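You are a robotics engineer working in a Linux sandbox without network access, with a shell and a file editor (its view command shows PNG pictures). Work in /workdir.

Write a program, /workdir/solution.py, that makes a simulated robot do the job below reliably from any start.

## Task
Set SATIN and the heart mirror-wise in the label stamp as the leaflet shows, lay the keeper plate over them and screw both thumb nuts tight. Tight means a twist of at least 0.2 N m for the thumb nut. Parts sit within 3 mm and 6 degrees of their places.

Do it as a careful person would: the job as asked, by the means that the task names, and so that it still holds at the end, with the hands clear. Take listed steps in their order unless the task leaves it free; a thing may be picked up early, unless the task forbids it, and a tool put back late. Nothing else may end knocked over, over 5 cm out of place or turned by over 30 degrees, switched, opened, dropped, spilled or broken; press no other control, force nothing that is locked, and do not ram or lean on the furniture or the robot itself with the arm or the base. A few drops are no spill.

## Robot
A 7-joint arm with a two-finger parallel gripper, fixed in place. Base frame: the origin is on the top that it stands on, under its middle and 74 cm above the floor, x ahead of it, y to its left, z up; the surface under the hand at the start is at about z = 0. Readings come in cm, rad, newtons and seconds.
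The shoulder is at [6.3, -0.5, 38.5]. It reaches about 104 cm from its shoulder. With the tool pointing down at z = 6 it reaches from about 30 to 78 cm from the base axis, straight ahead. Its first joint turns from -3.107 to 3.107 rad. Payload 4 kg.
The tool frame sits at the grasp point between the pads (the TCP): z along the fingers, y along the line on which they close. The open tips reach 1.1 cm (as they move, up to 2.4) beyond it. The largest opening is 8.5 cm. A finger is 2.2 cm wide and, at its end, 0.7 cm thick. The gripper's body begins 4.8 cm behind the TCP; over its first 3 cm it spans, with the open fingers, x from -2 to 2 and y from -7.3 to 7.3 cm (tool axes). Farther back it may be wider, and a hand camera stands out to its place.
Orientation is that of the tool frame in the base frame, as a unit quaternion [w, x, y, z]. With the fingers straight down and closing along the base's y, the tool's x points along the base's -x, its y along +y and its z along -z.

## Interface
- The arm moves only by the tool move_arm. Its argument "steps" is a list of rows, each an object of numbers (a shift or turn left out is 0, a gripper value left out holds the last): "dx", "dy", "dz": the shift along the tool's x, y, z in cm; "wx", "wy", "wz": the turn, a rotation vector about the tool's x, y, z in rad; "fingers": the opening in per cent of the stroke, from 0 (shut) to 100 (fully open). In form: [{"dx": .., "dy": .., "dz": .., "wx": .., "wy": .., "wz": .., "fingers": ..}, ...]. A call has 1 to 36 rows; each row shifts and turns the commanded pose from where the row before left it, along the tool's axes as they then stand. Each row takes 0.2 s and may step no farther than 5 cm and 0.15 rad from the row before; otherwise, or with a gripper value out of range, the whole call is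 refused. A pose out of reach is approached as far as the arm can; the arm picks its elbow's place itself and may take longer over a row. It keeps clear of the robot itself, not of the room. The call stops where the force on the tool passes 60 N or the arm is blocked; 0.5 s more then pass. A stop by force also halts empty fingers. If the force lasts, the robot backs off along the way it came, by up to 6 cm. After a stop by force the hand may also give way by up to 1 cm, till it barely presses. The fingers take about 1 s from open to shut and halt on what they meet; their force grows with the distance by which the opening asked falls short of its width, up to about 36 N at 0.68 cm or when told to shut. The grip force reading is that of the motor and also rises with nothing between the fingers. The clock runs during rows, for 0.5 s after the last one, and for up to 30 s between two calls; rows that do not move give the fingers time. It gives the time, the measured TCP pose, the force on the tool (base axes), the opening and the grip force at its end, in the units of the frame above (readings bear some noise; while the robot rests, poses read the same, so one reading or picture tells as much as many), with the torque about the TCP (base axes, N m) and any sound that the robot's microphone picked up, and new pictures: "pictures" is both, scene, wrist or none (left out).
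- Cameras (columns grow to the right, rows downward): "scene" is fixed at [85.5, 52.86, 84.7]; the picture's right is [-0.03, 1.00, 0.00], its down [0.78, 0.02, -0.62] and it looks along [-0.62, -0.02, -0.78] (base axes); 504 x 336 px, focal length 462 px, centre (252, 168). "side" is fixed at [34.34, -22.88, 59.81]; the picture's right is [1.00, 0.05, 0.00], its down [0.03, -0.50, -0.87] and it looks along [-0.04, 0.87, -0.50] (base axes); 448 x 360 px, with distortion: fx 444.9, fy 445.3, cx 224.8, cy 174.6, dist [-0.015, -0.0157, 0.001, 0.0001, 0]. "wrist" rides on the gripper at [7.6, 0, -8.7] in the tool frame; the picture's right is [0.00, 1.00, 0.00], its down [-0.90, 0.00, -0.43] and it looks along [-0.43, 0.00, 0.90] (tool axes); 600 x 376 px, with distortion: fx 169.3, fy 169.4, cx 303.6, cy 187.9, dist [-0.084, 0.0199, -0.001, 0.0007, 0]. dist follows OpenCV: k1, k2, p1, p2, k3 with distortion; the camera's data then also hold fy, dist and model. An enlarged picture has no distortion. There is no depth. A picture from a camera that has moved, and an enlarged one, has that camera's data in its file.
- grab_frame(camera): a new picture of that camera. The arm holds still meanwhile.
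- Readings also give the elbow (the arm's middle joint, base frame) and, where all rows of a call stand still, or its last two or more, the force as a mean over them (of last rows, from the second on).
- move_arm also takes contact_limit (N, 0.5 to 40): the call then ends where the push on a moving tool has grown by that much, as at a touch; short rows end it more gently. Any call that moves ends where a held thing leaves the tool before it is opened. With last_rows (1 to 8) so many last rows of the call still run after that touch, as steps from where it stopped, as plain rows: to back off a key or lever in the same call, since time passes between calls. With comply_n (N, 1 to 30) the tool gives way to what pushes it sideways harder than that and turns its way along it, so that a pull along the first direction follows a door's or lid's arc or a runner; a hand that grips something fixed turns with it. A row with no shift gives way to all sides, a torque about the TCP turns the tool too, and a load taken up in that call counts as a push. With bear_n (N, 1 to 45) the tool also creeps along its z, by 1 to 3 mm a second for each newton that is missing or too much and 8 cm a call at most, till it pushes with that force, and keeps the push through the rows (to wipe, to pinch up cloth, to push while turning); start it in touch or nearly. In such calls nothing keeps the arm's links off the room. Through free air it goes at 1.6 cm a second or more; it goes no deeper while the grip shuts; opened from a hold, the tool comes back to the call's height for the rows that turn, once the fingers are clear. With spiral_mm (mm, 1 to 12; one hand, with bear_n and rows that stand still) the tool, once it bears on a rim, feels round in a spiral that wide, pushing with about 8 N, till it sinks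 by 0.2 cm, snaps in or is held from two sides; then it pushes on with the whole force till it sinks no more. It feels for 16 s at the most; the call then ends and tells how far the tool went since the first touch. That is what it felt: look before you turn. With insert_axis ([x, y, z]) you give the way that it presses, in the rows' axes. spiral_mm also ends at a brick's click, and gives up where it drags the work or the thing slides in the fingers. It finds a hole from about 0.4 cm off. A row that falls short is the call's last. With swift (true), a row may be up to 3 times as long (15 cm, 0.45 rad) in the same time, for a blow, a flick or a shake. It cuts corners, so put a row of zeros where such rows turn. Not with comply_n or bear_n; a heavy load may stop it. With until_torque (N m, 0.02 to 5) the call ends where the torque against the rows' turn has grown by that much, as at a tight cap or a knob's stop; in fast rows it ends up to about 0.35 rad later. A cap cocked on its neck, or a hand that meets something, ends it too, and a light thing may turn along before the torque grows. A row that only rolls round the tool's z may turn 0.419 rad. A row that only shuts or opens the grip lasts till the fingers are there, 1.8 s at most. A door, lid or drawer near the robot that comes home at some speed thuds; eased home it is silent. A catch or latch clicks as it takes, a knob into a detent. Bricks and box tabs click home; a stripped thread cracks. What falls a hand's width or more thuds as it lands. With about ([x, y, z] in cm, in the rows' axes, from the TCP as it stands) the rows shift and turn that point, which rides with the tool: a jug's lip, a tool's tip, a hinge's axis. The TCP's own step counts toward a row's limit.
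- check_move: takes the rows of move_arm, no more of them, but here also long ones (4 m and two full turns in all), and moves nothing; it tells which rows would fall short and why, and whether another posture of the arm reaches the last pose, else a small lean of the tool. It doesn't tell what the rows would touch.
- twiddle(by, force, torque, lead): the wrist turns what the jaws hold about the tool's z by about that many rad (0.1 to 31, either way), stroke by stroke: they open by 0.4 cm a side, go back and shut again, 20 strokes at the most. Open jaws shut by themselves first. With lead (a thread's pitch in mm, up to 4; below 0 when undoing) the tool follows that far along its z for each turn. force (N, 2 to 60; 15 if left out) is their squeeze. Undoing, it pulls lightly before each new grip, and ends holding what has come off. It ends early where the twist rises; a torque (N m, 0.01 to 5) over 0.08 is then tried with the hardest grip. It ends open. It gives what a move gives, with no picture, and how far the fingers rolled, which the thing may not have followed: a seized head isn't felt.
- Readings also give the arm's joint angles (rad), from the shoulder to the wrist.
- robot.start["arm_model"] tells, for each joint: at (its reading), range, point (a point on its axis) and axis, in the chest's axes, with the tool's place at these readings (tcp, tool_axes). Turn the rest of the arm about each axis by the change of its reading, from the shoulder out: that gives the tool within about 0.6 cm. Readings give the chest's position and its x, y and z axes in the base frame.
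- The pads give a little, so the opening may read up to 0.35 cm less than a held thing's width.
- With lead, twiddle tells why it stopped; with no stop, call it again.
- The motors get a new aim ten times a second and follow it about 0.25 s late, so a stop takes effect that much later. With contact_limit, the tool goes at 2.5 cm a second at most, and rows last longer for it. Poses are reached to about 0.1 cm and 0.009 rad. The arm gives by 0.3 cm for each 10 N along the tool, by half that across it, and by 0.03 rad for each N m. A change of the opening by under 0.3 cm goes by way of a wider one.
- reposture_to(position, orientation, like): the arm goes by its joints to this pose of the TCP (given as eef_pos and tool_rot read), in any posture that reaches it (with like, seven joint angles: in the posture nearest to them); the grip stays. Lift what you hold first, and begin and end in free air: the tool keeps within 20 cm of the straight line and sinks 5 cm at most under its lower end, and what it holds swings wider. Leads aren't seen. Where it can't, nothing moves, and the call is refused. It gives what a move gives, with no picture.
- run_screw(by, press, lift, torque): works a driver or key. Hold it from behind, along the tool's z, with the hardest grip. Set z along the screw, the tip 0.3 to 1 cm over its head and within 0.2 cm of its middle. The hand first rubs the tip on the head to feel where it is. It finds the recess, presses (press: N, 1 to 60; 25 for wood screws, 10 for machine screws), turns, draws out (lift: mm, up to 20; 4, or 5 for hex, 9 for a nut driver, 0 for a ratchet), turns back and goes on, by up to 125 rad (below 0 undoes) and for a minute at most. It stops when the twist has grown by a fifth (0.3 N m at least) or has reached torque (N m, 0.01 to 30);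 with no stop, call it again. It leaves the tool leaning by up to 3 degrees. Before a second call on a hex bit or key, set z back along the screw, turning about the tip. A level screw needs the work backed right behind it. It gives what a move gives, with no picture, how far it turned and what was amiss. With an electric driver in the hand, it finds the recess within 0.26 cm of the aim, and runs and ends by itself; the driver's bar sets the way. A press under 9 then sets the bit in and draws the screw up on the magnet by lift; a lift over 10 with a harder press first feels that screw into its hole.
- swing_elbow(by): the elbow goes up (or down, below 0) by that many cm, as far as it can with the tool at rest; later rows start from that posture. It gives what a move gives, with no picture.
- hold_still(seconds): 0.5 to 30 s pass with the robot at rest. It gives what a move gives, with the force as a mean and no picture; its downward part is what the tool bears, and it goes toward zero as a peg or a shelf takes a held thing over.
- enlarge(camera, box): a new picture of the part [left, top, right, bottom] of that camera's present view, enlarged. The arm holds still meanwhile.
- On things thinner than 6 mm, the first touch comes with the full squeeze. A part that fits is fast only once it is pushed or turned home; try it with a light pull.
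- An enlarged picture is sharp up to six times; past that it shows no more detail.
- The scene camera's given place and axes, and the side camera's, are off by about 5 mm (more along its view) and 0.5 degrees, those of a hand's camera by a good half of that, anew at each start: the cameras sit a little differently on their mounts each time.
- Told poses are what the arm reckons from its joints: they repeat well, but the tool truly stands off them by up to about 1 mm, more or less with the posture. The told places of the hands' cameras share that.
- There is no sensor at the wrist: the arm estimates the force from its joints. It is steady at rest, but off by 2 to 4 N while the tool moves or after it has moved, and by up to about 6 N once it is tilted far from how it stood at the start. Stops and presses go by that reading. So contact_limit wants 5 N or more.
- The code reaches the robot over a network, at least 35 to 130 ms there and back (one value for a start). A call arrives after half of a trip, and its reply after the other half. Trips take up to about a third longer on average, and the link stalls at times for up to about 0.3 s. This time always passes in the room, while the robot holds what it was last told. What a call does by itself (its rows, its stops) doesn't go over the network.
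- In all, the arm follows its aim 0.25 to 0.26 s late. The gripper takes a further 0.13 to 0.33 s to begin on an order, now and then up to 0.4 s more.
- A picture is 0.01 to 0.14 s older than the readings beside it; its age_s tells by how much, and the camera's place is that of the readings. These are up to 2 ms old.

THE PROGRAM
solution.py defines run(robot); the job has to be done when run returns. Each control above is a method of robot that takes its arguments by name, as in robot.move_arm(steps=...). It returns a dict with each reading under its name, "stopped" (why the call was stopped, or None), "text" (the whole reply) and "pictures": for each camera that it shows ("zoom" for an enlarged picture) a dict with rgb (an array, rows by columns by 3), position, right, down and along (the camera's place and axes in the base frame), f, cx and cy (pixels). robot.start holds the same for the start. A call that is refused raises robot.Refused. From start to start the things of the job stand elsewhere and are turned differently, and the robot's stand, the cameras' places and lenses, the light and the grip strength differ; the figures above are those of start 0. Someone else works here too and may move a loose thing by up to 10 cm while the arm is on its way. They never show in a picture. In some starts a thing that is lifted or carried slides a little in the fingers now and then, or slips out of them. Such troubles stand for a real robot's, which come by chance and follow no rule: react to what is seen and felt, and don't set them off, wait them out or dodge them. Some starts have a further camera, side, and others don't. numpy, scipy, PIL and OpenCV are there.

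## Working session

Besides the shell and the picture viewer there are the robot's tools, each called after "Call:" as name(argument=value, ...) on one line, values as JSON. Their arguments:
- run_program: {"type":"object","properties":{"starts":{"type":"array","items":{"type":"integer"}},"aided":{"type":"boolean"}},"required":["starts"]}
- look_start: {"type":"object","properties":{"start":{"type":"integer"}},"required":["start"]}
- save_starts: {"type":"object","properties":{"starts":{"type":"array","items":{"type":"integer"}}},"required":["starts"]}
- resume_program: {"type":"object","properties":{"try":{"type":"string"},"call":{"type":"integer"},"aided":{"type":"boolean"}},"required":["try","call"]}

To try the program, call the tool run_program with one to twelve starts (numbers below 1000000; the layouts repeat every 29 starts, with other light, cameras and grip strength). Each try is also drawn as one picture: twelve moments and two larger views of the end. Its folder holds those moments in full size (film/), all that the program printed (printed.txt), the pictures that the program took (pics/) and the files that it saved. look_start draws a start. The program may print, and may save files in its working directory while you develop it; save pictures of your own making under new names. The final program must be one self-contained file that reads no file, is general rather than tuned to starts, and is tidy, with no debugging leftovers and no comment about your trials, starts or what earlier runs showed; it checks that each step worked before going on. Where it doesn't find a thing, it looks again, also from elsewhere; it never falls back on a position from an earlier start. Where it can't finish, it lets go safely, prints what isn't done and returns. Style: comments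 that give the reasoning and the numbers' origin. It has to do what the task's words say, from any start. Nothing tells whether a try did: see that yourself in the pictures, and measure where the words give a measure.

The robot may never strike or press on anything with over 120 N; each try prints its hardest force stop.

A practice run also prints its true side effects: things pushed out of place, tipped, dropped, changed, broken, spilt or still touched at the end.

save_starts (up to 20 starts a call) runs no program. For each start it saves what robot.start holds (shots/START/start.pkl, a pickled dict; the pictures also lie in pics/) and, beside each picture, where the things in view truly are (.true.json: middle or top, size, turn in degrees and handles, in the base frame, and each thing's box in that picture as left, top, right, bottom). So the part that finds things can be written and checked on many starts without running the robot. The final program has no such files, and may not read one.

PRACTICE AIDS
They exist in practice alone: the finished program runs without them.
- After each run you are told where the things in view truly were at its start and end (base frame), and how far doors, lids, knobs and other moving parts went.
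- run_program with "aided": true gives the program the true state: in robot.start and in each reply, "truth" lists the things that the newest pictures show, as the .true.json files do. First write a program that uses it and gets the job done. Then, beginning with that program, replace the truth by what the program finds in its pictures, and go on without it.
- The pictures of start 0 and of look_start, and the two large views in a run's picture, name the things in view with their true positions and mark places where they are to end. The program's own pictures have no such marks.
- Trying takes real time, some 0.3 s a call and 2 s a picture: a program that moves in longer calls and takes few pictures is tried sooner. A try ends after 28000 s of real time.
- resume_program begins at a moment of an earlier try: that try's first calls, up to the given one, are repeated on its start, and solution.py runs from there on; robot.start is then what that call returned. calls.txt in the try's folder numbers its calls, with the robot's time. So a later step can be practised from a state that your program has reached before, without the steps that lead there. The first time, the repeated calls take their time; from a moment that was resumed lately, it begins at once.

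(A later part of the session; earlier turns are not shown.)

```bash
cd /workdir; cat src/g_bench.py
```

```text
# ---------------------------------------------------------------- the bench, and getting about on it

class Bench:
    """What is known of the things on the table, and the arm's ways among them."""

    def __init__(self, arm):
        self.arm = arm
        self.board = None
        self.parts = []
        self.rests = []        # the keeper plate's rests, as boxes
        self.clutter = []      # things beside the board, as boxes
        self.held = None       # the part in the hand
        self.in_hand = None    # its pose in the tool frame
        self.held_width = 0.0  # the opening at which the fingers took it

    def of(self, kind):
        return [part for part in self.parts if part.kind is kind]

    @property
    def holder(self):
        return self.of(HOLDER)[0]

    def place_holder(self, T):
        """Notes the holder's pose, and with it that of all that is built into it."""
        self.holder.pose = T
        for part in self.parts:
            if part.seat is not None:
                part.pose = T @ part.seat

    def seat(self, part, seat):
        """Notes that a part is built into the holder at a pose, or, with None, that it isn't."""
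        part.seat, holder = seat, self.holder
        inside = [solid for other in self.parts if other.seat is not None
                  for solid in moved_boxes(other.seat, other.boxes)]
        holder.shape = copy.copy(HOLDER.shape)
        holder.shape.boxes, holder.boxes = HOLDER.shape.boxes + inside, HOLDER.solids + inside
        # The keeper hides most of the holder, but sits on the studs to 0.05 cm and has crisp edges.
        for keeper in self.of(KEEPER):
            if keeper.seat is not None:
                holder.shape = holder.shape.joined(KEEPER.shape, keeper.seat)
        self.place_holder(holder.pose)

    def doubt(self, point, radius):
        """Marks the loose parts near a point as having to be looked at anew."""
        for part in self.parts:
            if part.seat is None and part is not self.held and distance_to(part.solids, point[None])[0] < radius:
                part.sure = False

    def furniture(self):
        # The robot's stand has a foot plate and a column; a wall rises behind the board.
        boxes = [box((0, 0, -5), (300, 300, 5)), box((2.5, 4, 8.5), (10.5, 17, 1.5)),
                 box((0, 0, 4), (8, 8, 4)), box((2, 4, 30), (9, 14, 22))]
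        if self.board is not None:
            boxes += [(self.board @ shift(z=-BOARD_TOP / 2), vec(*BOARD_HALF, BOARD_TOP / 2)),
                      (self.board @ shift(y=BOARD_HALF[1] + 10), vec(200, 10, 200))]
            boxes += leaflet_boxes(self.board)
        return boxes + self.rests + self.clutter

    def solids(self, without=()):
        """The boxes of the parts that stand on the bench."""
        return [solid for part in self.parts if part.seat is None and part is not self.held and part not in without
                for solid in part.solids]

    def known(self):
        """The boxes of all things whose place is beyond doubt."""
        return self.solids(without=[part for part in self.parts if not part.sure]) + self.rests

    def floors(self, point):
        """The heights of whatever a small part near the point may stand on."""
        floors = [BOARD_TOP] * bool(on_board(self.board, point, -3)) + [0.0] * (not on_board(self.board, point, 3))
        for solid in self.known():
            top = corners(solid)[:, 2].max()
            if distance_to([solid], vec(*point[:2], top)[None])[0] < 1.5 and min(solid[1][:2]) > 0.7:
                floors += [top] * all(abs(top - floor) > 0.15 for floor in floors)
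        return floors

    def room(self, poses, width, boxes, load=None):
        """The least distance between the hand, with a load (points in its frame), and the boxes."""
        balls = hand_spheres(round(width, 1))
        if load is not None:
            balls = np.vstack([balls, np.c_[load, np.zeros(len(load))]])
        points = np.vstack([apply(T, balls[:, :3]) for T in poses])
        radii = np.tile(balls[:, 3], len(poses))
        room = distance_to(boxes, points) - radii
        if self.board is not None:
            # Things lie about beside the board, up to 4 cm high; only the fingers go down there.
            beside = (radii > 1.5) & ~on_board(self.board, points, -3)
            room[beside] = np.minimum(room, points[:, 2] - radii - 3.5)[beside]
        return float(room.min())

    def load(self):
        return None if self.held is None else apply(self.in_hand, self.held.kind.hull)

    def route(self, goal):
        """Poses that lead up, round the robot and down to a goal, clear of everything; or None.
        Going round rather than straight keeps the arm unfolded and its last joint unwound."""
        arm = self.arm
        start, end = arm.polar(arm.aim), arm.polar(goal)
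        start[5] = arm.roll
        boxes, load = self.furniture() + self.solids(), self.load()
        width = arm.width if self.held else FULL_OPENING
        # At either end the hand may stand closer to things than it should pass them.
        needed = min(1.0, self.room([arm.aim], width, boxes, load) - 0.15, self.room([goal], width, boxes, load) - 0.15)
        for height, inner in itertools.product((0, 13, 18, 25, 33), (False, True)):
            stops = [start, np.r_[start[:2], max(start[2], height), start[3:]],
                     np.r_[end[:2], max(end[2], height), end[3:]], end]
            if inner:
                stops[2:2] = [vec(stop[0], 42, max(height, 16), 0, 0, stop[5]) for stop in (start, end)]
            path = []
            for a, b in zip(stops, stops[1:]):
                way = np.abs(b - a)
                length = np.linalg.norm(way[:3] * (max(a[1], b[1]), 1, 1))
                turning = np.hypot(abs(b[0] + b[5] - a[0] - a[5]), np.linalg.norm(way[3:5]))
                n = int(np.ceil(max(length / ROW_SHIFT, turning / ROW_TURN) * 1.05))
                path += [arm.cartesian(*(a + (b - a) * (i + 1) / n)) for i in range(n)]
            between = [nudge(a, twist_between(a, b) / 2) for a, b in zip([arm.aim] + path, path)]
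            if all(arm.reaches(T) for T in path[1:]) and (
                    not path or self.room(path + between, width, boxes, load) > needed):
                return path
        return None

    def travel(self, goal, opening=None):
        """Follows the route to a pose, and tells whether the hand got there."""
        arm = self.arm
        path = self.route(goal)
        hindrance = "there is no clear way" if path is None else arm.follow(path, opening, free=True)
        self.check_hold()
        if hindrance:
            arm.failed.append(goal)
            raise Mishap(f"the hand can't get to where it has to go ({hindrance})")
        return gap(arm.tool, goal) < 0.6 and angle(arm.tool[:3, 0], goal[:3, 0]) < 0.06

    def unwind(self):
        """Brings the arm back to its ordinary posture, with the elbow up and the wrist upright.
        The hand swings out as it does, so this is done higher up than the leaflet, and along the
        board's front rather than toward the wall."""
        arm = self.arm
        if abs(arm.joints[6]) > 2.8:  # near its end (3.05), the last joint leaves no slack for rising
            arm.follow([shift(z=8) @ arm.aim @ turn(Z * 0.4 * np.sign(arm.joints[6]))], free=True)
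        ends = apply(self.board, [(side * BOARD_HALF[0], -15, 0) for side in (-1, 1)])
        bearing = arm.polar(pose(p=ends[arm.radius(ends).argmax()]))[0]
        self.travel(arm.cartesian(bearing, 42, 40, 0, 0, np.clip(arm.roll - arm.joints[6], -3, 3)))
        if arm.tool[2, 3] < 35:
            return
        # Turned over while bent, the wrist would take the hand 37 cm off its line, and the robot
        # allows 20. Straightened first, and bent again afterward, it strays by 10 cm at most.
        straight = [*arm.joints[:5], 0.25 * np.sign(arm.joints[5]), arm.joints[6]]
        for joints in (straight, (bearing, 0.3, 0, 1.55, 0, 0.25, 0), (bearing, 0.3, 0, 1.55, 0, 1.3, 0)):
            arm.set_joints(joints)
            self.check_hold()

    def go(self, goal, opening=None):
        """Takes the hand to a pose in free air."""
        arm = self.arm
        for attempt in range(4):
            if (arm.flipped or attempt == 2) and self.board is not None:
                self.unwind()
            if self.travel(goal, opening) and (attempt > 0 or not arm.flipped):
                return
        arm.failed.append(goal)
        raise Mishap("the arm falls short of where it is sent")

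    def hold(self, part, in_hand):
        self.held, self.in_hand, self.held_width = part, in_hand, self.arm.width

    def check_hold(self):
        """Keeps the held part's pose up to date, and raises Mishap if the fingers have closed further."""
        arm, part = self.arm, self.held
        if part is None:
            return
        part.pose = arm.tool @ self.in_hand
        if part.kind is HOLDER:
            self.place_holder(part.pose)
        if arm.width > self.held_width - 0.45:
            return
        arm.grip(0)
        self.held_width = arm.width
        if arm.width > 0.3:
            raise Mishap(f"the fingers have caught the slipping {part} by a narrower part of it")
        self.held = None
        part.pose = flat(*part.middle[:2], BOARD_TOP + part.kind.rest, yaw_of(part.pose))
        self.doubt(part.middle, 4)
        raise Mishap(f"the {part} slipped out of the fingers")

    def viewpoint(self, point, distance, side):
        """An easy tool pose that puts the camera at a distance from the point, on a given side of
        it (a direction) or, where the arm can't do that, on a side nearer to the arm's best range."""
        arm = self.arm
        boxes, load = self.furniture() + self.solids(), self.load()
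        easier = arm.outward(point) * np.sign(48 - arm.radius(point))
        for give in (0, 0.25, 0.5, 0.9, 1.5):
            eye = point + distance * unit(unit(side) + give * easier)
            bearing = arm.polar(pose(p=eye))[0]
            options = []
            for lean, roll in itertools.product(np.arange(-0.6, 1.3, 0.15), np.arange(-2.8, 2.9, 0.2)):
                R = arm.cartesian(bearing, 0, 0, 0, -lean, roll)[:3, :3]
                x, y, z = R.T @ unit(point - eye)
                # The fingers hide what lies over 0.55 rad behind the tool's axis (toward its -x).
                back, aside = np.arctan2(-x, z), np.arcsin(y)
                if -0.15 < back < (0.25 if self.held else 0.5) and abs(aside) < 0.45:
                    T = pose(R, eye - R @ arm.mount[:3, 3])
                    # From the side, the point is best seen with the camera on that side of the hand.
                    askew = np.hypot(*side[:2]) * angle(R[:, 0], side * (1, 1, 0))
                    options.append((arm.strain(T) + 0.12 * abs(roll - arm.roll) + aside ** 2 + askew, T))
            for _, T in sorted(options, key=lambda option: option[0]):
                if arm.reaches(T) and self.room([T], FULL_OPENING, boxes, load) > 1.5:
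                    return T
        return None

    def go_to_look(self, point, distance, side):
        """Takes the camera to a viewpoint, and tells whether there was one."""
        T = self.viewpoint(point, distance, side)
        if T is None or self.route(T) is None:
            return False
        self.go(T)
        return True

    def look(self, point, radius, distance, side):
        """Goes and takes a picture of all within a radius of the point; None if it can't."""
        return self.picture(point, radius) if self.go_to_look(point, distance, side) else None

    def picture(self, point=None, radius=None):
        """A picture of the bench, of which the held part hides some."""
        view = self.arm.picture(point, radius)
        if self.held is not None:
            view.screens += moved_boxes(view.tool @ self.in_hand, self.held.boxes)
        return view
```

```bash
cd /workdir; cat src/h_search.py
```

```text
# ---------------------------------------------------------------- searching for the parts

WANTED = {HOLDER: 1, KEEPER: 1, BLOCK: len(WORD), NUT: 2}
BORNE_OUT = 0.55     # true fits have a support of 0.7 and more, false ones under 0.45
STILL_THERE = 0.45   # a part that is where it is expected needs less


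class Search:
    """Finds the board and the parts, and finds a part again when it isn't where it was."""

    def __init__(self, bench):
        self.bench, self.arm = bench, bench.arm
        self.calibrated = False
        self.failures = 0   # surveys that left something missing

    @property
    def anything_fell(self):
        return any(not part.sure for part in self.bench.parts)

    def above(self):
        """The side to look from: straight above or, after a failed survey, where the glare differs."""
        return Z + 0.3 * bool(self.failures) * rot(Z * 2.1 * self.failures) @ X

    def find_board(self):
        bench, arm = self.bench, self.arm
        views = [View(picture, told_camera(picture), moved_boxes(arm.tool, hand_screens(arm.width)))
                 for name, picture in arm.robot.start["pictures"].items() if name != "side"]
        board, mark = find_board(views)
        for bearing in (0.0, 0.8, -0.8, 1.6):
            if mark > 0.35:
                break
            bench.go(arm.cartesian(bearing, 40, 45, 0, -0.5, 0))
            views.append(bench.picture())
            board, mark = find_board(views)
        if mark < 0.3:
            raise Stuck("the kit's board is nowhere to be seen")
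        bench.board = board

    def tiles(self, places):
        """Pictures from above of the areas round these points of the board."""
        views = [self.bench.look(apply(self.bench.board, (x, y, 0)), 17, 34, self.above()) for x, y in places]
        return [view for view in views if view is not None]

    def missing(self, kind):
        return WANTED[kind] - sum(part.sure for part in self.bench.of(kind))

    def survey(self):
        """Looks over the board, then round it, until all parts are known."""
        bench = self.bench
        rounds = ([(-27, -3), (-27, -21), (0, -21), (0, -3), (27, -3), (27, -21)],
                  [(40, -12), (14, -12), (14, -32), (-14, -32), (-14, -12), (-40, -12), (-36, 14), (36, 14)],
                  [(-45, -30), (-25, -45), (0, -45), (25, -45), (45, -30), (50, 5), (-50, 5)])
        for places in rounds:
            views = self.tiles(places)
            if not bench.parts:
                bench.board = fit_board(bench.board, views)
            self.collect(views)
            if not any(self.missing(kind) for kind in WANTED):
                return
        lacking = ", ".join(f"{self.missing(kind)} {kind.name}" for kind in WANTED if self.missing(kind))
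        self.failures += 1
        # What is missing may be hidden by a part that is no longer where it was last seen.
        bench.doubt(bench.board[:3, 3], np.inf)
        raise (Mishap if self.failures < 3 else Stuck)(f"could not find {lacking}")

    def guesses(self, kind, views):
        """Poses at which these pictures may show a part of that kind, the likeliest first."""
        bench, board = self.bench, self.bench.board
        if kind is HOLDER:
            found = spot_plates(bench.holder.shape if bench.of(HOLDER) else HOLDER.shape, [HOLDER.rest], views, board)
        elif kind is KEEPER:
            found = spot_plates(KEEPER.shape, [REST_HEIGHT + KEEPER_THICK, KEEPER_THICK], views, board)
        elif kind is BLOCK:
            # From straight above only a block's two shoulders are brass, which gives a mark of 0.08.
            found = spot_patches(views, board, [self.stray(BLOCK, view) for view in views], 0.03)
        else:
            levels = [0.0] + [part.pose[2, 3] - BOARD_TOP for part in bench.of(KEEPER) if part.seat is not None]
            found = spot_nuts(views, board, levels)[:WANTED[NUT] + 2]
            found += spot_patches(views, board, [self.stray(NUT, view) for view in views], 0.03)
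        return [T for _, T in found]

    def stray(self, kind, view):
        """The pixels of a view that may show a block or a nut that isn't accounted for."""
        if kind is NUT:
            return stray_steel(view, self.bench.known())
        return stray_brass(view, [solid for part in self.bench.of(BLOCK) if part.sure and part is not self.bench.held
                                  for solid in part.solids])

    def collect(self, views):
        """Takes a close look at whatever in these pictures may be a missing part."""
        bench = self.bench
        for view in views:
            view.screens += leaflet_boxes(bench.board)  # it shows pictures of the parts
        for kind in WANTED:
            looked = []
            for guess in self.guesses(kind, views) if views and self.missing(kind) else ():
                if not self.missing(kind) or len(looked) > self.missing(kind) + 6:
                    break
                middle = apply(guess, kind.middle)
                # A small part may have fallen onto the holder; nothing else lies on top of others.
                others = [part for part in bench.parts if part.sure and not (
                    part.kind in (HOLDER, KEEPER) and kind in (BLOCK, NUT) and self.anything_fell)]
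                if (distance_to([solid for part in others for solid in part.solids], middle[None])[0] > 0.6
                        and all(np.linalg.norm(middle - other) > 1.5 for other in looked)):
                    looked.append(middle)
                    self.note(self.examine(kind, guess))

    def note(self, found):
        """Enters a part in the bench's list, as a new one or as one that had gone astray."""
        bench = self.bench
        if found is None:
            return None
        same = [part for part in bench.of(found.kind) if part.seat is None]
        # The same letter or the same place settles it; else it is the nearest of the lost ones.
        match = [part for part in same if found.glyph and part.glyph == found.glyph]
        match = match or [part for part in same if part.sure and np.linalg.norm(part.middle - found.middle) < 1.2]
        match = match or [part for part in same if not part.sure and not (found.glyph and part.glyph)]
        if match:
            part = min(match, key=lambda part: gap(part.pose, found.pose))
            part.pose, part.glyph, part.sure = found.pose, found.glyph, True
        elif len(bench.of(found.kind)) < WANTED[found.kind]:
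            part = found
            bench.parts.append(part)
        else:
            return None
        if part.kind is HOLDER:
            bench.place_holder(part.pose)
        if part.kind is KEEPER and not bench.rests and part.pose[2, 3] > BOARD_TOP + REST_HEIGHT:
            bench.rests = [(part.pose @ shift(x, 0, -KEEPER_THICK - REST_HEIGHT / 2), vec(0.55, 3.8, REST_HEIGHT / 2))
                           for x in (-5.2, 5.2)]
        return part

    def examine(self, kind, guess):
        """The part of that kind that a close look finds near the guessed pose, or None."""
        if kind is HOLDER:
            T = self.examine_holder(guess)
        elif kind is KEEPER:
            T = self.examine_keeper(guess)
        else:
            return self.examine_small(kind, apply(guess, kind.middle))
        return None if T is None else Part(kind, T)

    def possible(self, kind, T):
        """Whether a part can lie like this: on something, and not inside anything."""
        middle, lowest = apply(T, kind.middle), apply(T, kind.hull)[:, 2].min()
        floors = self.bench.floors(middle)
        inside = distance_to(self.bench.known(), middle[None])[0] < (0.1 if kind is KEEPER else 0.4)
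        return min(floors) - 0.5 < lowest < max(floors) + 1.6 and not inside

    def side_views(self, point, radius, distance):
        sides = [Z + 0.7 * rot(Z * (a + self.failures)) @ self.arm.outward(point) for a in (-2.0, 2.0)]
        views = [self.bench.look(point, radius, distance, side) for side in sides]
        return [view for view in views if view is not None]

    def examine_keeper(self, guess):
        point = apply(guess, KEEPER.middle)
        view = self.bench.look(point, 10.5, 23, self.above())
        if view is None:
            return None
        level, mark = fit_level(KEEPER.shape, flat(*guess[:3, 3], yaw_of(guess)), view, 1.5)
        if mark < 0.3:
            return None
        # From above, a plate that leans on one rest looks much like a level one.
        T, point = level, apply(level, KEEPER.middle)
        views = [view] + self.side_views(point, 11, 25)
        if len(views) > 1:
            T, mark = fit_tumbled(KEEPER, level, views, point, functools.partial(self.possible, KEEPER))
        if mark < BORNE_OUT:
            return None
        return level if gap(T, level) < 0.3 and T[2, 2] > np.cos(0.03) else T

    def examine_small(self, kind, point):
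        """A block or nut that stands flat shows its pose from above; else it takes more views."""
        bench = self.bench
        for _ in range(2):
            view = bench.look(point, 4, 19, self.above())
            if view is None:
                return None
            if kind is NUT:
                T, mark = fit_flat_nut(view, point, bench.floors(point))
                if mark > BORNE_OUT and self.possible(NUT, T):
                    return Part(NUT, T)
            pixel = patch_middle(view, self.stray(kind, view), point)
            if pixel is None:
                return None
            point, before = view.on_plane(pixel, point[2])[0], point
            if np.linalg.norm(point - before) < 1.5:  # else the picture may cut it off
                break
        if kind is BLOCK:
            T, glyph, mark = fit_upright_block(view, pixel, bench.floors(point))
            if mark > BORNE_OUT and self.possible(BLOCK, T):
                return Part(BLOCK, T, glyph)
        views, pixels = [view], [pixel]
        for side in self.side_views(point, 5.5, 20):
            pixel = patch_middle(side, self.stray(kind, side), point)
            if pixel is not None:
                views, pixels = views + [side], pixels + [pixel]
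        if len(views) < 2:
            return None
        for view in views:
            view.screens += grown(bench.known(), -0.15)
        T, mark = fit_tumbled(kind, None, views, crossing(views, pixels), functools.partial(self.possible, kind))
        if mark < (BORNE_OUT if kind is BLOCK else STILL_THERE):  # steel on a grey board has fainter edges
            return None
        if not on_board(bench.board, point, 3):
            tops = clutter_near(point, views, bench.board, moved_boxes(T, kind.solids))
            bench.clutter += [box((x, y, z / 2), (0.2, 0.2, z / 2)) for x, y, z in tops[::3]]
        if kind is NUT:
            # Its spin is free; with y level, the fingers can close along it.
            return Part(NUT, T @ turn(Z * np.arctan2(T[2, 1], T[2, 0])))
        glyph, read, match = read_glyph(T, views[0]) if T[2, 2] > 0.98 else (None, T, 0)
        return Part(BLOCK, read, glyph) if match > 0.7 else Part(BLOCK, T)

    def examine_holder(self, guess):
        """Views of both long sides tell which is the front. The first time, they and a view
        along the holder also tell where the camera truly sits on the hand."""
        bench, arm = self.bench, self.arm
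        toward = guess[:3, 0] * np.sign(-guess[:3, 0] @ arm.outward(guess[:3, 3]))
        shape, views, seen = bench.holder.shape if bench.of(HOLDER) else HOLDER.shape, [], []
        for side in (guess[:3, 1], -guess[:3, 1], toward)[:2 if self.calibrated else 3]:
            view = bench.look(guess[:3, 3], 9, 22, Z + 0.5 * side)
            if view is None:
                continue
            rises = (0,) if self.calibrated else (-0.6, -0.2, 0.2, 0.6, 1.0)
            T, mark = fit_level(shape, guess, view, 2.0, spread=TIPPED, rises=rises)
            if mark > STILL_THERE:
                views.append(view)
                seen.append(fit(shape, T, [view], LOOSE, (0.1, 0.06, 0.05)))
            elif not views:
                return None
        if len(views) < 2:
            return None
        tilted = not on_board(bench.board, apply(seen[0], HOLDER.hull)).all()
        mount, T = calibrate(arm.mount, shape, views, seen, tilted)
        if not self.calibrated:
            arm.mount, self.calibrated = mount, True
        for view in views:
            view.camera = view.tool @ mount
        contrasts = [[print_contrast(option, view) for view in views] for option in (T, T @ HALF_TURN)]
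        # Plain steel gives under 1 and the print over 3; a side that wasn't seen counts as between.
        front, back = (max([c for c in side if c is not None], default=1.7) for side in contrasts)
        return T if front >= back else T @ HALF_TURN

    def locate(self, part):
        """Makes sure of where a loose part is: there, else nearby, else anywhere."""
        bench = self.bench
        part.sure = False
        self.note(self.examine(part.kind, part.pose))
        if not part.sure:
            x, y, _ = apply(inv(bench.board), part.middle)
            self.collect(self.tiles([(x, min(y, 3))]))
        if not part.sure:
            self.survey()
```

```bash
cd /workdir; cat src/e_seeing.py
```

```text
# ---------------------------------------------------------------- finding things in pictures

def warmth(rgb):
    """Red less blue over their sum: about -0.05 on the board, 0.27 on wood, 0.5 and more on brass."""
    return (rgb[..., 0] - rgb[..., 2]) / (rgb[..., 0] + rgb[..., 2] + 12)


def brass_mask(rgb):
    """Brass is yellow. Wood and cloth have about as much more green than blue as they have more
    red than green (wood up to 0.08 more); brass has 0.15 and more, unless it glares."""
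    red, green, blue = cv2.GaussianBlur(rgb.astype(np.float32), (0, 0), 0.8).transpose(2, 0, 1)
    yellow, orange = (green - blue) / (green + blue + 12), (red - green) / (red + green + 12)
    needed = np.where(np.minimum(red, green) > 240, 0.08, 0.125)
    return ((yellow - np.abs(orange) > needed) & (orange < 0.25)).astype(np.uint8)


def find_board(views):
    """The board's pose and a mark up to 1. Wood lies beside it and before it, but not behind."""
    xs, ys = np.arange(-70.0, 160), np.arange(-100.0, 150)
    total, count = 0, 0
    for view in views:
        rgb, seen = view.plan(shift(z=BOARD_TOP), xs, ys)
        green = (rgb[..., 1] - rgb[..., 0]) / (rgb[..., 1] + rgb[..., 0] + 12)
        wood = np.clip((warmth(rgb) - 0.1) / 0.08, -1, 1)
        total = total + np.dstack([wood, np.clip(green / 0.03, -1, 1)]) * seen[..., None]
        count = count + seen
    looks = (total / np.maximum(count, 1)[..., None]).astype(np.float32)
    r = np.arange(-52.0, 53)
    gx, gy = np.meshgrid(r, r)
    best = (-1.0, None)
    for yaw in np.radians(np.arange(0, 360, 2.0)):
        x, y = np.cos(yaw) * gx + np.sin(yaw) * gy, np.cos(yaw) * gy - np.sin(yaw) * gx
        out = np.maximum(np.abs(x) - BOARD_HALF[0], -y - BOARD_HALF[1])
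        rim = np.clip(out, -1, 1) * (np.abs(out) < 4) * (y < 22)
        inner = (out < -1) & (y < LEAFLET_FOOT - 2)
        kernel = np.dstack([0.75 * rim / np.abs(rim).sum(), 0.25 * inner / inner.sum()])
        marks = cv2.matchTemplate(looks, kernel.astype(np.float32), cv2.TM_CCORR)
        _, mark, _, (column, row) = cv2.minMaxLoc(marks)
        if mark > best[0]:
            best = (mark, flat(xs[column] + r[-1], ys[row] + r[-1], BOARD_TOP, yaw))
    return best[1], best[0]


def fit_board(board, views):
    shape = Shape(1.0)
    hx, hy = BOARD_HALF
    shape.line((-hx, -hy, 0), (hx, -hy, 0))
    for x in (-hx, hx):
        shape.line((x, -hy, 0), (x, LEAFLET_FOOT, 0))
    return fit(shape, board, views, (3, 3, 1e-3, 1e-4, 1e-4, 0.05), (2, 1.5, 1, 0.6, 0.4))


def edge_field(view, T, xs, ys):
    """The direction of edges on a plane, as cosine and sine of twice their normal's angle,
    fading out where there is no edge; and where the plane is seen."""
    fine = [np.arange(2 * len(s)) * (s[1] - s[0]) / 2 + s[0] - (s[1] - s[0]) / 4 for s in (xs, ys)]
    rgb, seen = view.plan(T, *fine)
    tone = cv2.GaussianBlur(16 * np.sqrt(rgb), (0, 0), 1.0)
    gx, gy = cv2.Sobel(tone, cv2.CV_32F, 1, 0) / 8, cv2.Sobel(tone, cv2.CV_32F, 0, 1) / 8
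    xx, xy, yy = (gx * gx).sum(2), (gx * gy).sum(2), (gy * gy).sum(2)
    seen = cv2.erode(seen.astype(np.uint8), np.ones((7, 7), np.uint8)).astype(np.float32)
    field = np.dstack([xx - yy, 2 * xy]) * (seen / (xx + yy + 20))[..., None]
    return (cv2.resize(a, (len(xs), len(ys)), interpolation=cv2.INTER_AREA) for a in (field, seen))


def edge_kernel(points, tangents, yaw, step):
    """What edge_field would hold around a part with these edges."""
    R = rot(Z * yaw)
    points, tangents = points @ R.T, tangents @ R.T
    half = int(np.linalg.norm(points[:, :2], axis=1).max() / step) + 2
    kernel = np.zeros((2 * half + 1, 2 * half + 1, 2), np.float32)
    column, row = (np.round(points[:, :2] / step).astype(int) + half).T
    twice = 2 * np.arctan2(tangents[:, 1], tangents[:, 0])
    np.add.at(kernel, (row, column), -np.c_[np.cos(twice), np.sin(twice)] / len(points))
    return kernel


def correlate(field, kernel):
    half = len(kernel) // 2
    padded = cv2.copyMakeBorder(field, half, half, half, half, cv2.BORDER_CONSTANT)
    return cv2.matchTemplate(padded, kernel, cv2.TM_CCORR)


def peaks(marks, apart, least, most):
    """The best cells of a map, each at least so many cells from the others."""
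    marks, found = marks.copy(), []
    while len(found) < most:
        _, mark, _, (column, row) = cv2.minMaxLoc(marks)
        if mark < least:
            break
        found.append((mark, row, column))
        cv2.circle(marks, (column, row), int(apart), -1, -1)
    return found


def search_grid(board, views, step):
    """The board's x and y over the area within 24 cm of the views' middles."""
    middles = apply(inv(board), [view.on_plane((view.width / 2, view.height / 2), BOARD_TOP)[0] for view in views])
    return (np.arange(middles[:, i].min() - 24, middles[:, i].max() + 24, step) for i in (0, 1))


def spot_plates(part_shape, levels, views, board):
    """Likely poses of the holder or the keeper plate with its origin at one of the levels over
    the board, the best first."""
    step = 0.25
    xs, ys = search_grid(board, views, step)
    points, tangents, shown = part_shape.edges(vec(0, 0, 1e3))
    # Only level edges of about one height stay in place on one plane from all sides.
    keep = shown & (np.abs(tangents[:, 2]) < 0.1)
    keep &= np.abs(points[:, 2] - np.median(points[keep, 2])) < 0.9
    found = []
    for level in levels:
        plane = board @ shift(z=level + points[keep, 2].mean())
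        fields, seens = zip(*(edge_field(view, plane, xs, ys) for view in views))
        field = sum(fields) / np.maximum(sum(seens), 1)[..., None]
        yaws = np.radians(np.arange(0, 180, 3.0))
        marks = np.array([correlate(field, edge_kernel(points[keep], tangents[keep], yaw, step))
                          for yaw in yaws])
        for mark, row, column in peaks(marks.max(0), 4 / step, 0.15, 3):
            yaw = yaws[marks[:, row, column].argmax()]
            found.append((mark, board @ flat(xs[column], ys[row], level, yaw)))
    return sorted(found, key=lambda item: -item[0])


def merge(found, apart):
    """Of marked poses that lie together, only the best."""
    kept = []
    for mark, T in sorted(found, key=lambda item: -item[0]):
        if all(gap(T, other) > apart for _, other in kept):
            kept.append((mark, T))
    return kept


def spot_nuts(views, board, levels):
    """Likely poses of thumb nuts that lie flat, the best first: a rim with a bore in its middle."""
    step = 0.12
    kernels = [edge_kernel(shape.points, shape.tangents, 0, step)
               for shape in (ring(BORE_RADIUS), ring(NUT_RADIUS - 0.05))]
    found = []
    for view, level in itertools.product(views, levels):
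        xs, ys = search_grid(board, [view], step)
        field, _ = edge_field(view, board @ shift(z=level + NUT_HEIGHT), xs, ys)
        bore, rim = (np.maximum(correlate(field, kernel), 0) for kernel in kernels)
        for mark, row, column in peaks(np.sqrt(bore * rim), 2 / step, 0.25, 4):
            found.append((mark, board @ shift(xs[column], ys[row], level)))
    return merge(found, 1.8)


def spot_patches(views, board, masks, least):
    """Likely places of small parts, the best first: patches of about their size in the views' masks."""
    step = 0.12
    found = []
    for view, mask in zip(views, masks):
        xs, ys = search_grid(board, [view], step)
        points = apply(board, np.stack(np.meshgrid(xs, ys, [1.2]), -1)[:, :, 0])
        pixels, inside = view.project(points)
        laid = sample(mask.astype(np.float32), pixels) * inside
        # A part stands alone; a wide area or a long line is something else.
        marks = cv2.GaussianBlur(laid, (0, 0), 1 / step) - 1.5 * cv2.GaussianBlur(laid, (0, 0), 3 / step)
        for mark, row, column in peaks(marks.astype(np.float32), 2.6 / step, least, 10):
            T = board @ shift(xs[column], ys[row])
            steep = -unit(T[:3, 3] - view.eye)[2]  # a view from above places it best
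            found.append((min(mark, 3 * least) * steep, T))
    return merge(found, 2.4)


def stray_brass(view, blocks):
    """The pixels that show brass, but none of these boxes."""
    return (brass_mask(view.rgb) > 0) & ~view.covered(view.screens + grown(blocks, 0.15))


def stray_steel(view, boxes):
    """The pixels that show grey with sharp contrasts, as knurled steel has, but none of these boxes."""
    rgb = view.rgb.astype(np.float32)
    near = np.ones((5, 5), np.uint8)
    busy = (cv2.dilate(view.tone, near) - cv2.erode(view.tone, near)).mean(2) > 22
    grey = np.abs(warmth(cv2.blur(rgb, (3, 3)))) < 0.13
    return busy & grey & ~view.covered(view.screens + grown(boxes, 0.3))


def read_glyph(T, view):
    """The glyph on a block at pose T: its name, the pose with y toward its top, and a mark up to 1."""
    best = (None, T, -1.0)
    for turned in (T, T @ HALF_TURN):
        rgb, seen = view.plan(turned @ shift(z=GLYPH_TOP), GLYPH_XS, GLYPH_YS)
        eye = apply(inv(turned), view.eye) - Z * GLYPH_TOP
        if seen.mean() < 0.95 or unit(eye)[2] < 0.5:
            break
        patch = np.sqrt(rgb[..., 0] + rgb[..., 1])
        # From the side, the raised glyph also shows its walls, on the side toward the eye.
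        wall = eye[:2] / eye[2] * (GLYPH_TOP - FACE) / GLYPH_STEP
        for name, mask in GLYPHS.items():
            walls = [cv2.warpAffine(mask, np.c_[np.eye(2), k * wall], mask.shape[::-1]) for k in (0.5, 1)]
            drawn = cv2.GaussianBlur(np.maximum(mask, 0.55 * np.max(walls, 0)), (0, 0), 1)
            mark = float(cv2.matchTemplate(patch, drawn[2:-2, 2:-2], cv2.TM_CCOEFF_NORMED).max())
            if mark > best[2]:
                best = (name, turned, mark)
    return best


def patch_middle(view, mask, point):
    """The middle, in pixels, of the mask's patch nearest to a point; None if there is none."""
    scale = view.scale(point)
    mask = cv2.morphologyEx(mask.astype(np.uint8), cv2.MORPH_OPEN, np.ones((3, 3), np.uint8))
    # Seen from above, a block's dark face cuts its brass in two; it is at most 3.7 cm across.
    density = cv2.GaussianBlur(mask.astype(np.float32), (0, 0), 1.1 * scale)
    spots = peaks(density, 2.6 * scale, 0.04, 5)
    if not spots:
        return None
    wanted = view.project(point)[0]
    _, row, column = min(spots, key=lambda s: np.hypot(s[2] - wanted[0], s[1] - wanted[1]))
    pixels = np.argwhere(mask)[:, ::-1]
    middle = vec(column, row)
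    for _ in range(3):
        patch = pixels[np.linalg.norm(pixels - middle, axis=1) < 2.15 * scale]
        if not len(patch):
            return None
        middle = (patch.min(0) + patch.max(0)) / 2
    return middle


# How far a part that stands level may be from a guess: free in the plane, little out of it.
LEVEL = vec(0.5, 0.5, 0.04, 0.004, 0.004, 0.2)
TIPPED = vec(0.5, 0.5, 0.4, 0.012, 0.012, 0.2)
NEAR = vec(0.15, 0.15, 0.15, 0.005, 0.005, 0.005)
LOOSE = vec(0.5, 0.5, 0.5, 0.2, 0.2, 0.2)


def fit_upright_block(view, pixel, floors):
    """A block that shows round a pixel and stands on one of the floors: its pose, glyph and support."""
    best = (None, None, 0.0)
    for floor in floors:
        x, y, _ = view.on_plane(pixel, floor + 1.4)[0]
        for yaws in np.radians(np.arange(0, 180, 7.5)).reshape(4, -1):
            T = snap(BLOCK.shape, flat(x, y, floor, 0), view, 0.7, [Z * yaw for yaw in yaws])
            T = fit(BLOCK.shape, T, [view], LEVEL, prior=flat(*T[:2, 3], floor, yaw_of(T)))
            glyph, T, match = read_glyph(T, view)
            mark = support(BLOCK.shape, T, [view])
            if match > 0.7 and mark > best[2]:
                best = (T, glyph, mark)
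    return best


def fit_flat_nut(view, point, floors):
    """A nut that lies flat near a point on one of the floors, either way up: its pose and support."""
    pixel = view.project(point)[0]
    guesses = [flat(*view.on_plane(pixel, floor + NUT.middle[2])[0, :2], floor, 0) for floor in floors]
    T, mark = max((fit_level(NUT.shape, guess, view, 1.5) for guess in guesses), key=lambda found: found[1])
    # Either way up it shows a bore and a rim. Between them its top is plain, with no support at
    # all for a ring; upside down the collar's rim gives 0.5 and more.
    if support(ring(COLLAR_RADIUS), T @ NUT_FLIP, [view]) > 0.25:
        T = fit(NUT.shape, T @ NUT_FLIP, [view], LEVEL, (0.1, 0.06, 0.05))
        return T, support(NUT.shape, T, [view])
    return T, mark


def crossing(views, pixels):
    """The point nearest to the lines of sight through these pixels."""
    A, b = np.zeros((3, 3)), np.zeros(3)
    for view, pixel in zip(views, pixels):
        d = view.rays(pixel)[0]
        across = np.eye(3) - np.outer(d, d)
        A, b = A + across, b + across @ view.eye
    return np.linalg.solve(A + 1e-9 * np.eye(3), b)


def edge_windows(view, point, size, reach):
    """For sliding an outline of some size over a view, within reach of a point. Gives a function that turns
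    the outline's pixels and normals into a map of marks, and the slide of each cell in pixels."""
    cell = 0.1 * view.scale(point)
    half, slides = round((1.2 * size + 0.7 + reach) / 0.1), round(reach / 0.1)
    corner = view.project(point)[0] - half * cell
    fine = np.stack(np.meshgrid(*[np.arange(0, 2 * half + 1, 0.5)] * 2), -1) * cell + corner
    tone = sample(cv2.GaussianBlur(view.tone, (0, 0), 0.3 * cell), fine)
    gx, gy = (cv2.Sobel(tone, cv2.CV_32F, *order) / 8 for order in ((1, 0), (0, 1)))
    total = (gx * gx + gy * gy).sum(2)
    maps = []
    for a in np.arange(12) * np.pi / 12:
        across = ((gx * np.cos(a) + gy * np.sin(a)) ** 2).sum(2)
        mark = ((across / (total + 1e-3)) ** 6 * total / (total + 25)).astype(np.float32)
        maps.append(cv2.GaussianBlur(cv2.dilate(mark, np.ones((3, 3))), (0, 0), 1.5)[::2, ::2])
    windows = np.lib.stride_tricks.sliding_window_view(np.array(maps), (2 * slides + 1,) * 2, (1, 2))

    def best_slide(u, normals):
        columns, rows = np.clip(np.round((u - corner) / cell).astype(int) - slides, 0, windows.shape[1] - 1).T
        bins = np.round(np.arctan2(normals[:, 1], normals[:, 0]) * 12 / np.pi).astype(int) % 12
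        marks = windows[bins, rows, columns].sum(0) / (len(u) + 20)
        _, mark, _, at = cv2.minMaxLoc(marks)
        return mark, (vec(*at) - slides) * cell

    return best_slide


def attitudes(kind, guess):
    """The ways a part may lie after a fall: flat on one of its sides, or leaning on something."""
    if kind is KEEPER:
        steps = itertools.product(np.arange(-4, 5) * 0.12, np.arange(-7, 8) * 0.045, np.arange(-3, 4) * 0.04)
        return [rot(Z * (yaw_of(guess) + yaw)) @ rot(Y * pitch) @ rot(X * roll) for roll, pitch, yaw in steps]
    sides = [rot(axis * quarters * np.pi / 2) for axis, quarters in ((X, 0), (X, 1), (X, 2), (Y, 1))]
    lying = [rot(Z * yaw) @ side for side in sides for yaw in np.arange(72) * np.pi / 36]
    return lying + list(Rotation.random(6000 if kind is BLOCK else 1500, random_state=0).as_matrix())


def fit_tumbled(kind, guess, views, point, possible):
    """The pose of a part whose middle is near a point, and its support. All its attitudes are
    slid over the first view, the best of them over the others, and the best of those are
    fitted; possible tells whether a pose can be."""
    found = [[0.0, R, []] for R in attitudes(kind, guess)]
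    for view in views:
        best_slide, middle = edge_windows(view, point, kind.size, 1.4), view.project(point)[0]
        for item in found:
            _, _, u, normals = outline(kind.shape, pose(item[1], point) @ shift(*-kind.middle), view)
            mark, slide = best_slide(u, normals) if len(u) else (0.0, 0.0)
            item[0] += mark
            item[2].append(middle + slide)
        found = sorted(found, key=lambda item: -item[0])[:500]
    best, tried = (None, 0.0), []
    axes = slice(2, 3) if kind is NUT else slice(0, 3)  # a nut's spin doesn't show
    for _, R, middles in found:
        if len(tried) == 30 or any(np.linalg.norm((R - Q)[:, axes], axis=0).max() * kind.size < 0.4 for Q in tried):
            continue
        tried.append(R)
        T = pose(R, crossing(views, middles)) @ shift(*-kind.middle)
        # The views disagree by a millimetre or two, so each is judged on its own.
        T = fit(kind.shape, T, views, LOOSE, (0.3, 0.25, 0.2, 0.15, 0.1, 0.06), slack=0.1)
        mark = np.mean([support(kind.shape, fit(kind.shape, T, [view], NEAR, (0.2, 0.1, 0.06)), [view])
                        for view in views])
        if mark > best[1] and possible(T):
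            best = (T, float(mark))
    return best


def fit_level(shape, guess, view, reach, screens=(), spread=LEVEL, rises=(0.0,)):
    """A part that lies as guessed, but for a slide of up to reach and a slight turn: its pose
    and support. Where the part's or the camera's height is in doubt, each of rises is tried."""
    turns = [Z * 0] if shape is NUT.shape else [Z * a for a in np.linspace(-0.06, 0.06, 5)]
    best = (guess, 0.0)
    for rise in rises:
        T = guess
        for slide in (reach, 0.3):
            T = snap(shape, T, view, slide, turns, screens)
            # The slide was across the line of sight; follow that line back to the part's level.
            ray = T[:3, 3] - view.eye
            T = pose(p=ray * (guess[2, 3] + rise - T[2, 3]) / ray[2]) @ T
        T = fit(shape, T, [view], spread, (0.3, 0.2, 0.15, 0.1, 0.06, 0.05), screens)
        best = max(best, (T, support(shape, T, [view], screens)), key=lambda found: found[1])
    return best


def print_contrast(T, view):
    """How much busier the middle of the holder's -y side is than its ends; None if it doesn't show."""
    side = T @ shift(0, -BASE_HALF[1], -BASE_THICK / 2) @ turn(X * np.pi / 2)
    if unit(apply(inv(side), view.eye))[2] < 0.2:
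        return None
    xs = np.arange(-7, 7, 0.04)
    rgb, seen = view.plan(side, xs, np.arange(-0.3, 0.31, 0.1))
    if seen.mean() < 0.9:
        return None
    tone = np.log(rgb.sum(2) + 30)
    ripple = np.abs(cv2.blur(tone, (3, 3)) - cv2.blur(tone, (21, 3))).mean(0)
    return float(ripple[np.abs(xs) < 3].mean() / (ripple[np.abs(xs) > 4.2].mean() + 0.004))


def calibrate(mount, shape, views, seen, tilted):
    """The wrist camera's true mount and the holder's pose, from views of it from several sides
    and the poses at which they show it."""
    # The camera is off by about 3 mm (more along its view) and 0.3 degrees. The holder's height
    # is known from the board's, unless it tilts over the rim.
    give = (0.12, 0.03) if tilted else (0.04, 0.002)
    spread = np.r_[0.3, 0.3, 0.6, [0.005] * 3, 2, 2, give[0], give[1], give[1], 0.2]
    stiffness = np.diag(1 / spread ** 2)
    mount0 = mount
    holder = holder0 = flat(*seen[0][:2, 3], BOARD_TOP + HOLDER.rest, yaw_of(seen[0]))
    for _ in range(4):
        A = stiffness.copy()
        b = stiffness @ np.r_[twist_between(mount, mount0), twist_between(holder, holder0)]
        for view, T in zip(views, seen):
            # Each view fixes the holder relative to the camera, the better the more edges it has;
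            # but the arm itself stands off its readings by up to 1 mm.
            _, weight, J = edge_terms(shape, T, view, 0.05)
            sure = J.T @ (J * weight[:, None]) + 1e-6 * np.eye(6)
            sure = np.linalg.inv(np.linalg.inv(sure) + np.diag(np.r_[[0.04] * 3, [0.003] * 3] ** 2))
            relative = inv(view.camera) @ T

            def miss(step):
                return twist_between(view.tool @ nudge(mount, step[:6]) @ relative, nudge(holder, step[6:]))

            now = miss(np.zeros(12))
            J = np.array([(miss(1e-4 * e) - now) / 1e-4 for e in np.eye(12)]).T
            A, b = A + J.T @ sure @ J, b - J.T @ sure @ now
        step = np.linalg.solve(A, b)
        mount, holder = nudge(mount, step[:6]), nudge(holder, step[6:])
    return mount, holder


def clutter_near(point, views, board, screens):
    """Points on top of whatever lies on the table beside the board near the point (a tray, say):
    where no view shows wood. Its rim is as high as the board, things on it up to 3 cm."""
    step = 0.2
    r = np.arange(-6, 6.01, step)
    xs, ys = point[0] + r, point[1] + r
    gx, gy = np.meshgrid(xs, ys)
    cells = np.stack([gx, gy, 0 * gx + BOARD_TOP], -1)
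    wood, other = np.zeros(gx.shape, bool), np.zeros(gx.shape, bool)
    for view in views:
        rgb, seen = view.plan(shift(z=BOARD_TOP), xs, ys)
        seen &= ~hidden_by(screens, cells.reshape(-1, 3), view.eye).reshape(gx.shape)
        woody = (warmth(rgb) > 0.14) & (rgb[..., 1] > 0.6 * rgb[..., 0])
        wood, other = wood | (seen & woody), other | (seen & ~woody)
    taken = (other & ~wood & ~on_board(board, cells, -0.3)).astype(np.uint8)
    taken = cv2.morphologyEx(taken, cv2.MORPH_OPEN, np.ones((2, 2), np.uint8))
    cells[cv2.distanceTransform(taken, cv2.DIST_L2, 3) * step > 1.6, 2] = 3.0
    return cells[taken > 0]
```

```bash
cd /workdir; cat dev/lib.py; cat dev/t_a.py; cat dev/t_sidenut.py; cat dev/x_nutflip.py; grep -n "def leaflet_boxes" -A14 src/d_parts.py; grep -n "BOARD_HALF\|LEAFLET_FOOT\|BOARD_TOP =" src/d_parts.py; ls runs | tail -30
```

```text
import pickle,sys,glob,time
sys.path.insert(0,'/workdir/dev')
for _f in sorted(glob.glob('/workdir/src/*.py')): exec(compile(open(_f).read(),_f,'exec'))
np.set_printoptions(precision=3,suppress=True,linewidth=200)
def told(s):
    R=np.array([s['right'],s['down'],s['along']]).T;U,_,V=np.linalg.svd(R);return pose(U@V,s['position'])
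def draw(shape,T,v,z=1.0,im=None,col=(0,0,255),screens=()):
    if im is None: im=cv2.resize(v.rgb[:,:,::-1],None,fx=z,fy=z,interpolation=cv2.INTER_CUBIC)
    if T is not None:
        for u in outline(shape,T,v,screens)[2]: cv2.circle(im,tuple(np.round((u+.5)*z-.5).astype(int)),1,col,-1)
    return im
def sheet(ims,cols,out='/workdir/dev/a.png',z=1):
    H=max(i.shape[0] for i in ims);W=max(i.shape[1] for i in ims);rows=(len(ims)+cols-1)//cols;c=np.zeros((rows*H,cols*W,3),np.uint8)
    for k,i in enumerate(ims): c[k//cols*H:k//cols*H+i.shape[0],k%cols*W:k%cols*W+i.shape[1]]=i
    cv2.imwrite(out,cv2.resize(c,None,fx=z,fy=z,interpolation=cv2.INTER_AREA))
import re,json,os
from tr import truth
def load(run,mount=None,only=None,width=8.5):
    d=f'/workdir/runs/{run}';st=int(run.split('start')[1]);out=[]
    if mount is None:
        mount=pose(CAMERA_AXES,CAMERA_PLACE)
        for f in ('dbg.txt','printed.txt'):
            m=os.path.exists(f'{d}/{f}') and re.search(r'calibrate \[(.*?)\]',open(f'{d}/{f}').read())
            if m: mount=nudge(mount,np.array(m.group(1).split(),float));break
    L=json.load(open(d+'/pics.txt')) if os.path.exists(d+'/pics.txt') else None
    c=told_camera(json.load(open(d+'/pics/000_wrist.json')))
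    e0=eval(re.search(r'eef_pos=(\[.*?\])',open(d+'/log.txt').readline()).group(1)) if L else pickle.load(open(f'/workdir/shots/{st}/start.pkl','rb'))['eef_pos']
    off=c[:3,3]-c[:3,:3]@CAMERA_AXES.T@CAMERA_PLACE-e0
    files=[f for f in glob.glob(d+'/pics/*_zoom.png')+glob.glob(d+'/pics/*_wrist.png') if not os.path.basename(f).startswith('000')]
    files.sort(key=lambda f:int(os.path.basename(f).split('_')[0]))
    calls=[int(l.split()[0]) for l in open(d+'/calls.txt') if 'enlarge' in l or 'grab_frame' in l]
    for k,f in enumerate(files):
        if only is not None and calls[k] not in only: continue
        p=json.load(open(f[:-3]+'json'));p['rgb']=cv2.imread(f)[:,:,::-1]
        c=told_camera(p);R=c[:3,:3]@CAMERA_AXES.T;tool=pose(R,c[:3,3]-R@CAMERA_PLACE-off);w=width
        if L: w=L[k]['width'];tool[:3,3]=L[k]['eef']
        v=View(p,tool@mount,moved_boxes(tool,hand_screens(w)));v.tool=tool;v.i=calls[k];v.load=[];v.file=f
        v.truth=L[k]['truth'] if L else None;out.append(v)
    return out
def crop(v,P,rad,size=150,im=None):
    u=v.project(np.array(P,float))[0];h=rad*v.scale(np.array(P,float));k=size/(2*h)
    return cv2.warpAffine(v.rgb[:,:,::-1] if im is None else im,np.array([[k,0,size/2-k*u[0]],[0,k,size/2-k*u[1]]]),(size,size),flags=cv2.INTER_CUBIC)
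import sys; sys.path.insert(0,'/workdir/dev')
from lib import *
vs=load('024_start2000',only=[87,90,92,96,98,100,187,189,201,238])
ims=[]
for v in vs:
    im=cv2.resize(v.rgb[:,:,::-1],(320,200),interpolation=cv2.INTER_AREA)
    if v.i<150:
        im=cv2.resize(crop(v,(60.8,-2.9,2.4),4,200),(200,200)); m=stray_steel(v,[]).astype(np.uint8)*255
        im=np.hstack([im,cv2.resize(crop(v,(60.8,-2.9,2.4),4,200,np.dstack([m]*3)),(120,200))])
    cv2.putText(im,str(v.i),(4,16),0,0.55,(0,0,255),2); ims.append(im)
sheet(ims,5)
import sys; sys.path.insert(0,'/workdir/dev')
from lib import *
run='017_start1008'
vs=load(run,only=[14,16,18])
guess=flat(60.6,23.3,BOARD_TOP+HOLDER.rest,np.radians(74))
seen=[]
for v in vs:
    T,m=fit_level(HOLDER.shape,guess,v,2.0,spread=TIPPED,rises=(-0.6,-0.2,0.2,0.6,1.0)); seen.append(fit(HOLDER.shape,T,[v],LOOSE,(0.1,0.06,0.05))); print(v.i,m)
mount,T=calibrate(pose(CAMERA_AXES,CAMERA_PLACE),HOLDER.shape,vs,seen,False)
print(twist_between(pose(CAMERA_AXES,CAMERA_PLACE),mount),T[:3,3])
pickle.dump(mount,open('/workdir/dev/mount1008.pkl','wb'))
vs=load(run,mount=mount,only=[372,374,376,378])
t=time.time()
T,m=fit_tumbled(NUT,None,vs[:3],vec(71.8,16.7,2.4),lambda T:True)
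print(T,m,apply(T,NUT.middle),time.time()-t)
T=T @ turn(Z * np.arctan2(T[2, 1], T[2, 0]))
T2,m2=fit_level(NUT.shape,T,vs[3],1.0,(),vec(0.06, 0.06, 0.06, 0.02, 0.02, 0.02))
print(m2,gap(T,T2),twist_between(T,T2), support(NUT.shape,T,[vs[3]]), support(NUT.shape,fit(NUT.shape,T,[vs[3]],NEAR,(0.2,0.1,0.06)),[vs[3]]))
ims=[]
for v in vs:
    im=draw(NUT.shape,T,v,z=2)
    if v is vs[3]: im=draw(NUT.shape,T2,v,z=2,im=im,col=(0,255,0))
    u=(v.project(apply(T,NUT.middle))[0]*2).astype(int); ims.append(im[max(u[1]-190,0):u[1]+190,u[0]-190:u[0]+190])
sheet(ims,4)

def run(robot):
    job = Job(robot); bench, planner, handler = job.bench, job.planner, job.handler
    job.search.find_board(); job.search.survey()
    def lay(part, tilts):
        spots = planner.free_spots(part)
        def targets(grip):
            out = []
            for tilt, spot, yaw in itertools.product(tilts, spots, np.arange(12) * np.pi / 6):
                R = rot(Z * yaw) @ rot(grip.closing * tilt)
                if (R @ grip.tool[:3, :3])[2, 2] < -0.4:
                    x, y, _ = spot - R @ part.kind.middle
                    out.append((0, pose(R, (x, y, BOARD_TOP - (part.kind.hull @ R[2]).min()))))
            return out
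        plan = planner.cheapest(part, [(g, targets) for g in leaning_grips(NUT, np.arange(-18, 18) * 0.175)])
        if plan is None: dbg('no plan to lay'); return
        handler.pick(part, plan); handler.put_down(plan.target)
    def settle():
        for _ in range(6):
            try:
                for p in [p for p in bench.parts if not p.sure]: job.search.locate(p)
                if bench.held is not None: handler.empty_hand(); continue
                return
            except Mishap as e: print('Trying again', e); job.back_off()
    res = []
    for k, nut in enumerate(bench.of(NUT)):
        for want, tilts in [(0.0, (np.pi / 2, -np.pi / 2)), (-1.0, (np.pi,))][:k + 1]:
            for _ in range(3):
                if nut.pose[2, 2] < want + 0.3: break
                try: lay(nut, tilts)
                except Mishap as e: print('Trying again', e); job.back_off()
                settle()
        z0 = round(nut.pose[2, 2], 1); n = 0
        dbg('=== RECOVER', z0)
        while not nut.upright and n < 8:
            n += 1
            try: handler.bring_in(nut)
            except Mishap as e: print('Trying again', e); job.back_off()
            settle()
        res.append((float(z0), n, bool(nut.upright)))
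    job.withdraw(); print(str(res))
188:def leaflet_boxes(board):
189-    """The leaflet as a thick slab behind its printed face."""
190-    back, up = LEAFLET_RISE
191-    slope = np.arctan2(up, back)
192-    face = pose(rot(X * slope), (0, LEAFLET_FOOT + back / 2, up / 2))
193-    return [(board @ face @ shift(z=-3), vec(LEAFLET_HALF, np.hypot(back, up) / 2, 3))]
194-
195-
196-def on_board(board, point, margin=0.0):
197-    """Whether a point lies over the board, by at least that margin."""
198-    local = apply(inv(board), point)
199-    return np.all(np.abs(local[..., :2]) < vec(*BOARD_HALF) - margin, axis=-1)
200-
201-
4:BOARD_TOP = 1.2                      # the board's top over the table
5:BOARD_HALF = (36.0, 29.0)            # x runs along the leaflet, y toward it
6:LEAFLET_FOOT = 8.7                   # board y of the leaflet's lower edge
192:    face = pose(rot(X * slope), (0, LEAFLET_FOOT + back / 2, up / 2))
199:    return np.all(np.abs(local[..., :2]) < vec(*BOARD_HALF) - margin, axis=-1)
016_start20
016_start21
016_start24
016_start25
016_start28
016_start5
016_start8
016_start9
017_start1000
017_start1001
017_start1002
017_start1003
017_start1004
017_start1005
017_start1006
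017_start1007
017_start1008
017_start1009
017_start1010
017_start1011
018_start1011
019_start1011
021_start1011
022_start1011
023_start1008
024_start2000
024_start2001
024_start2003
024_start2005
024_start2008
```

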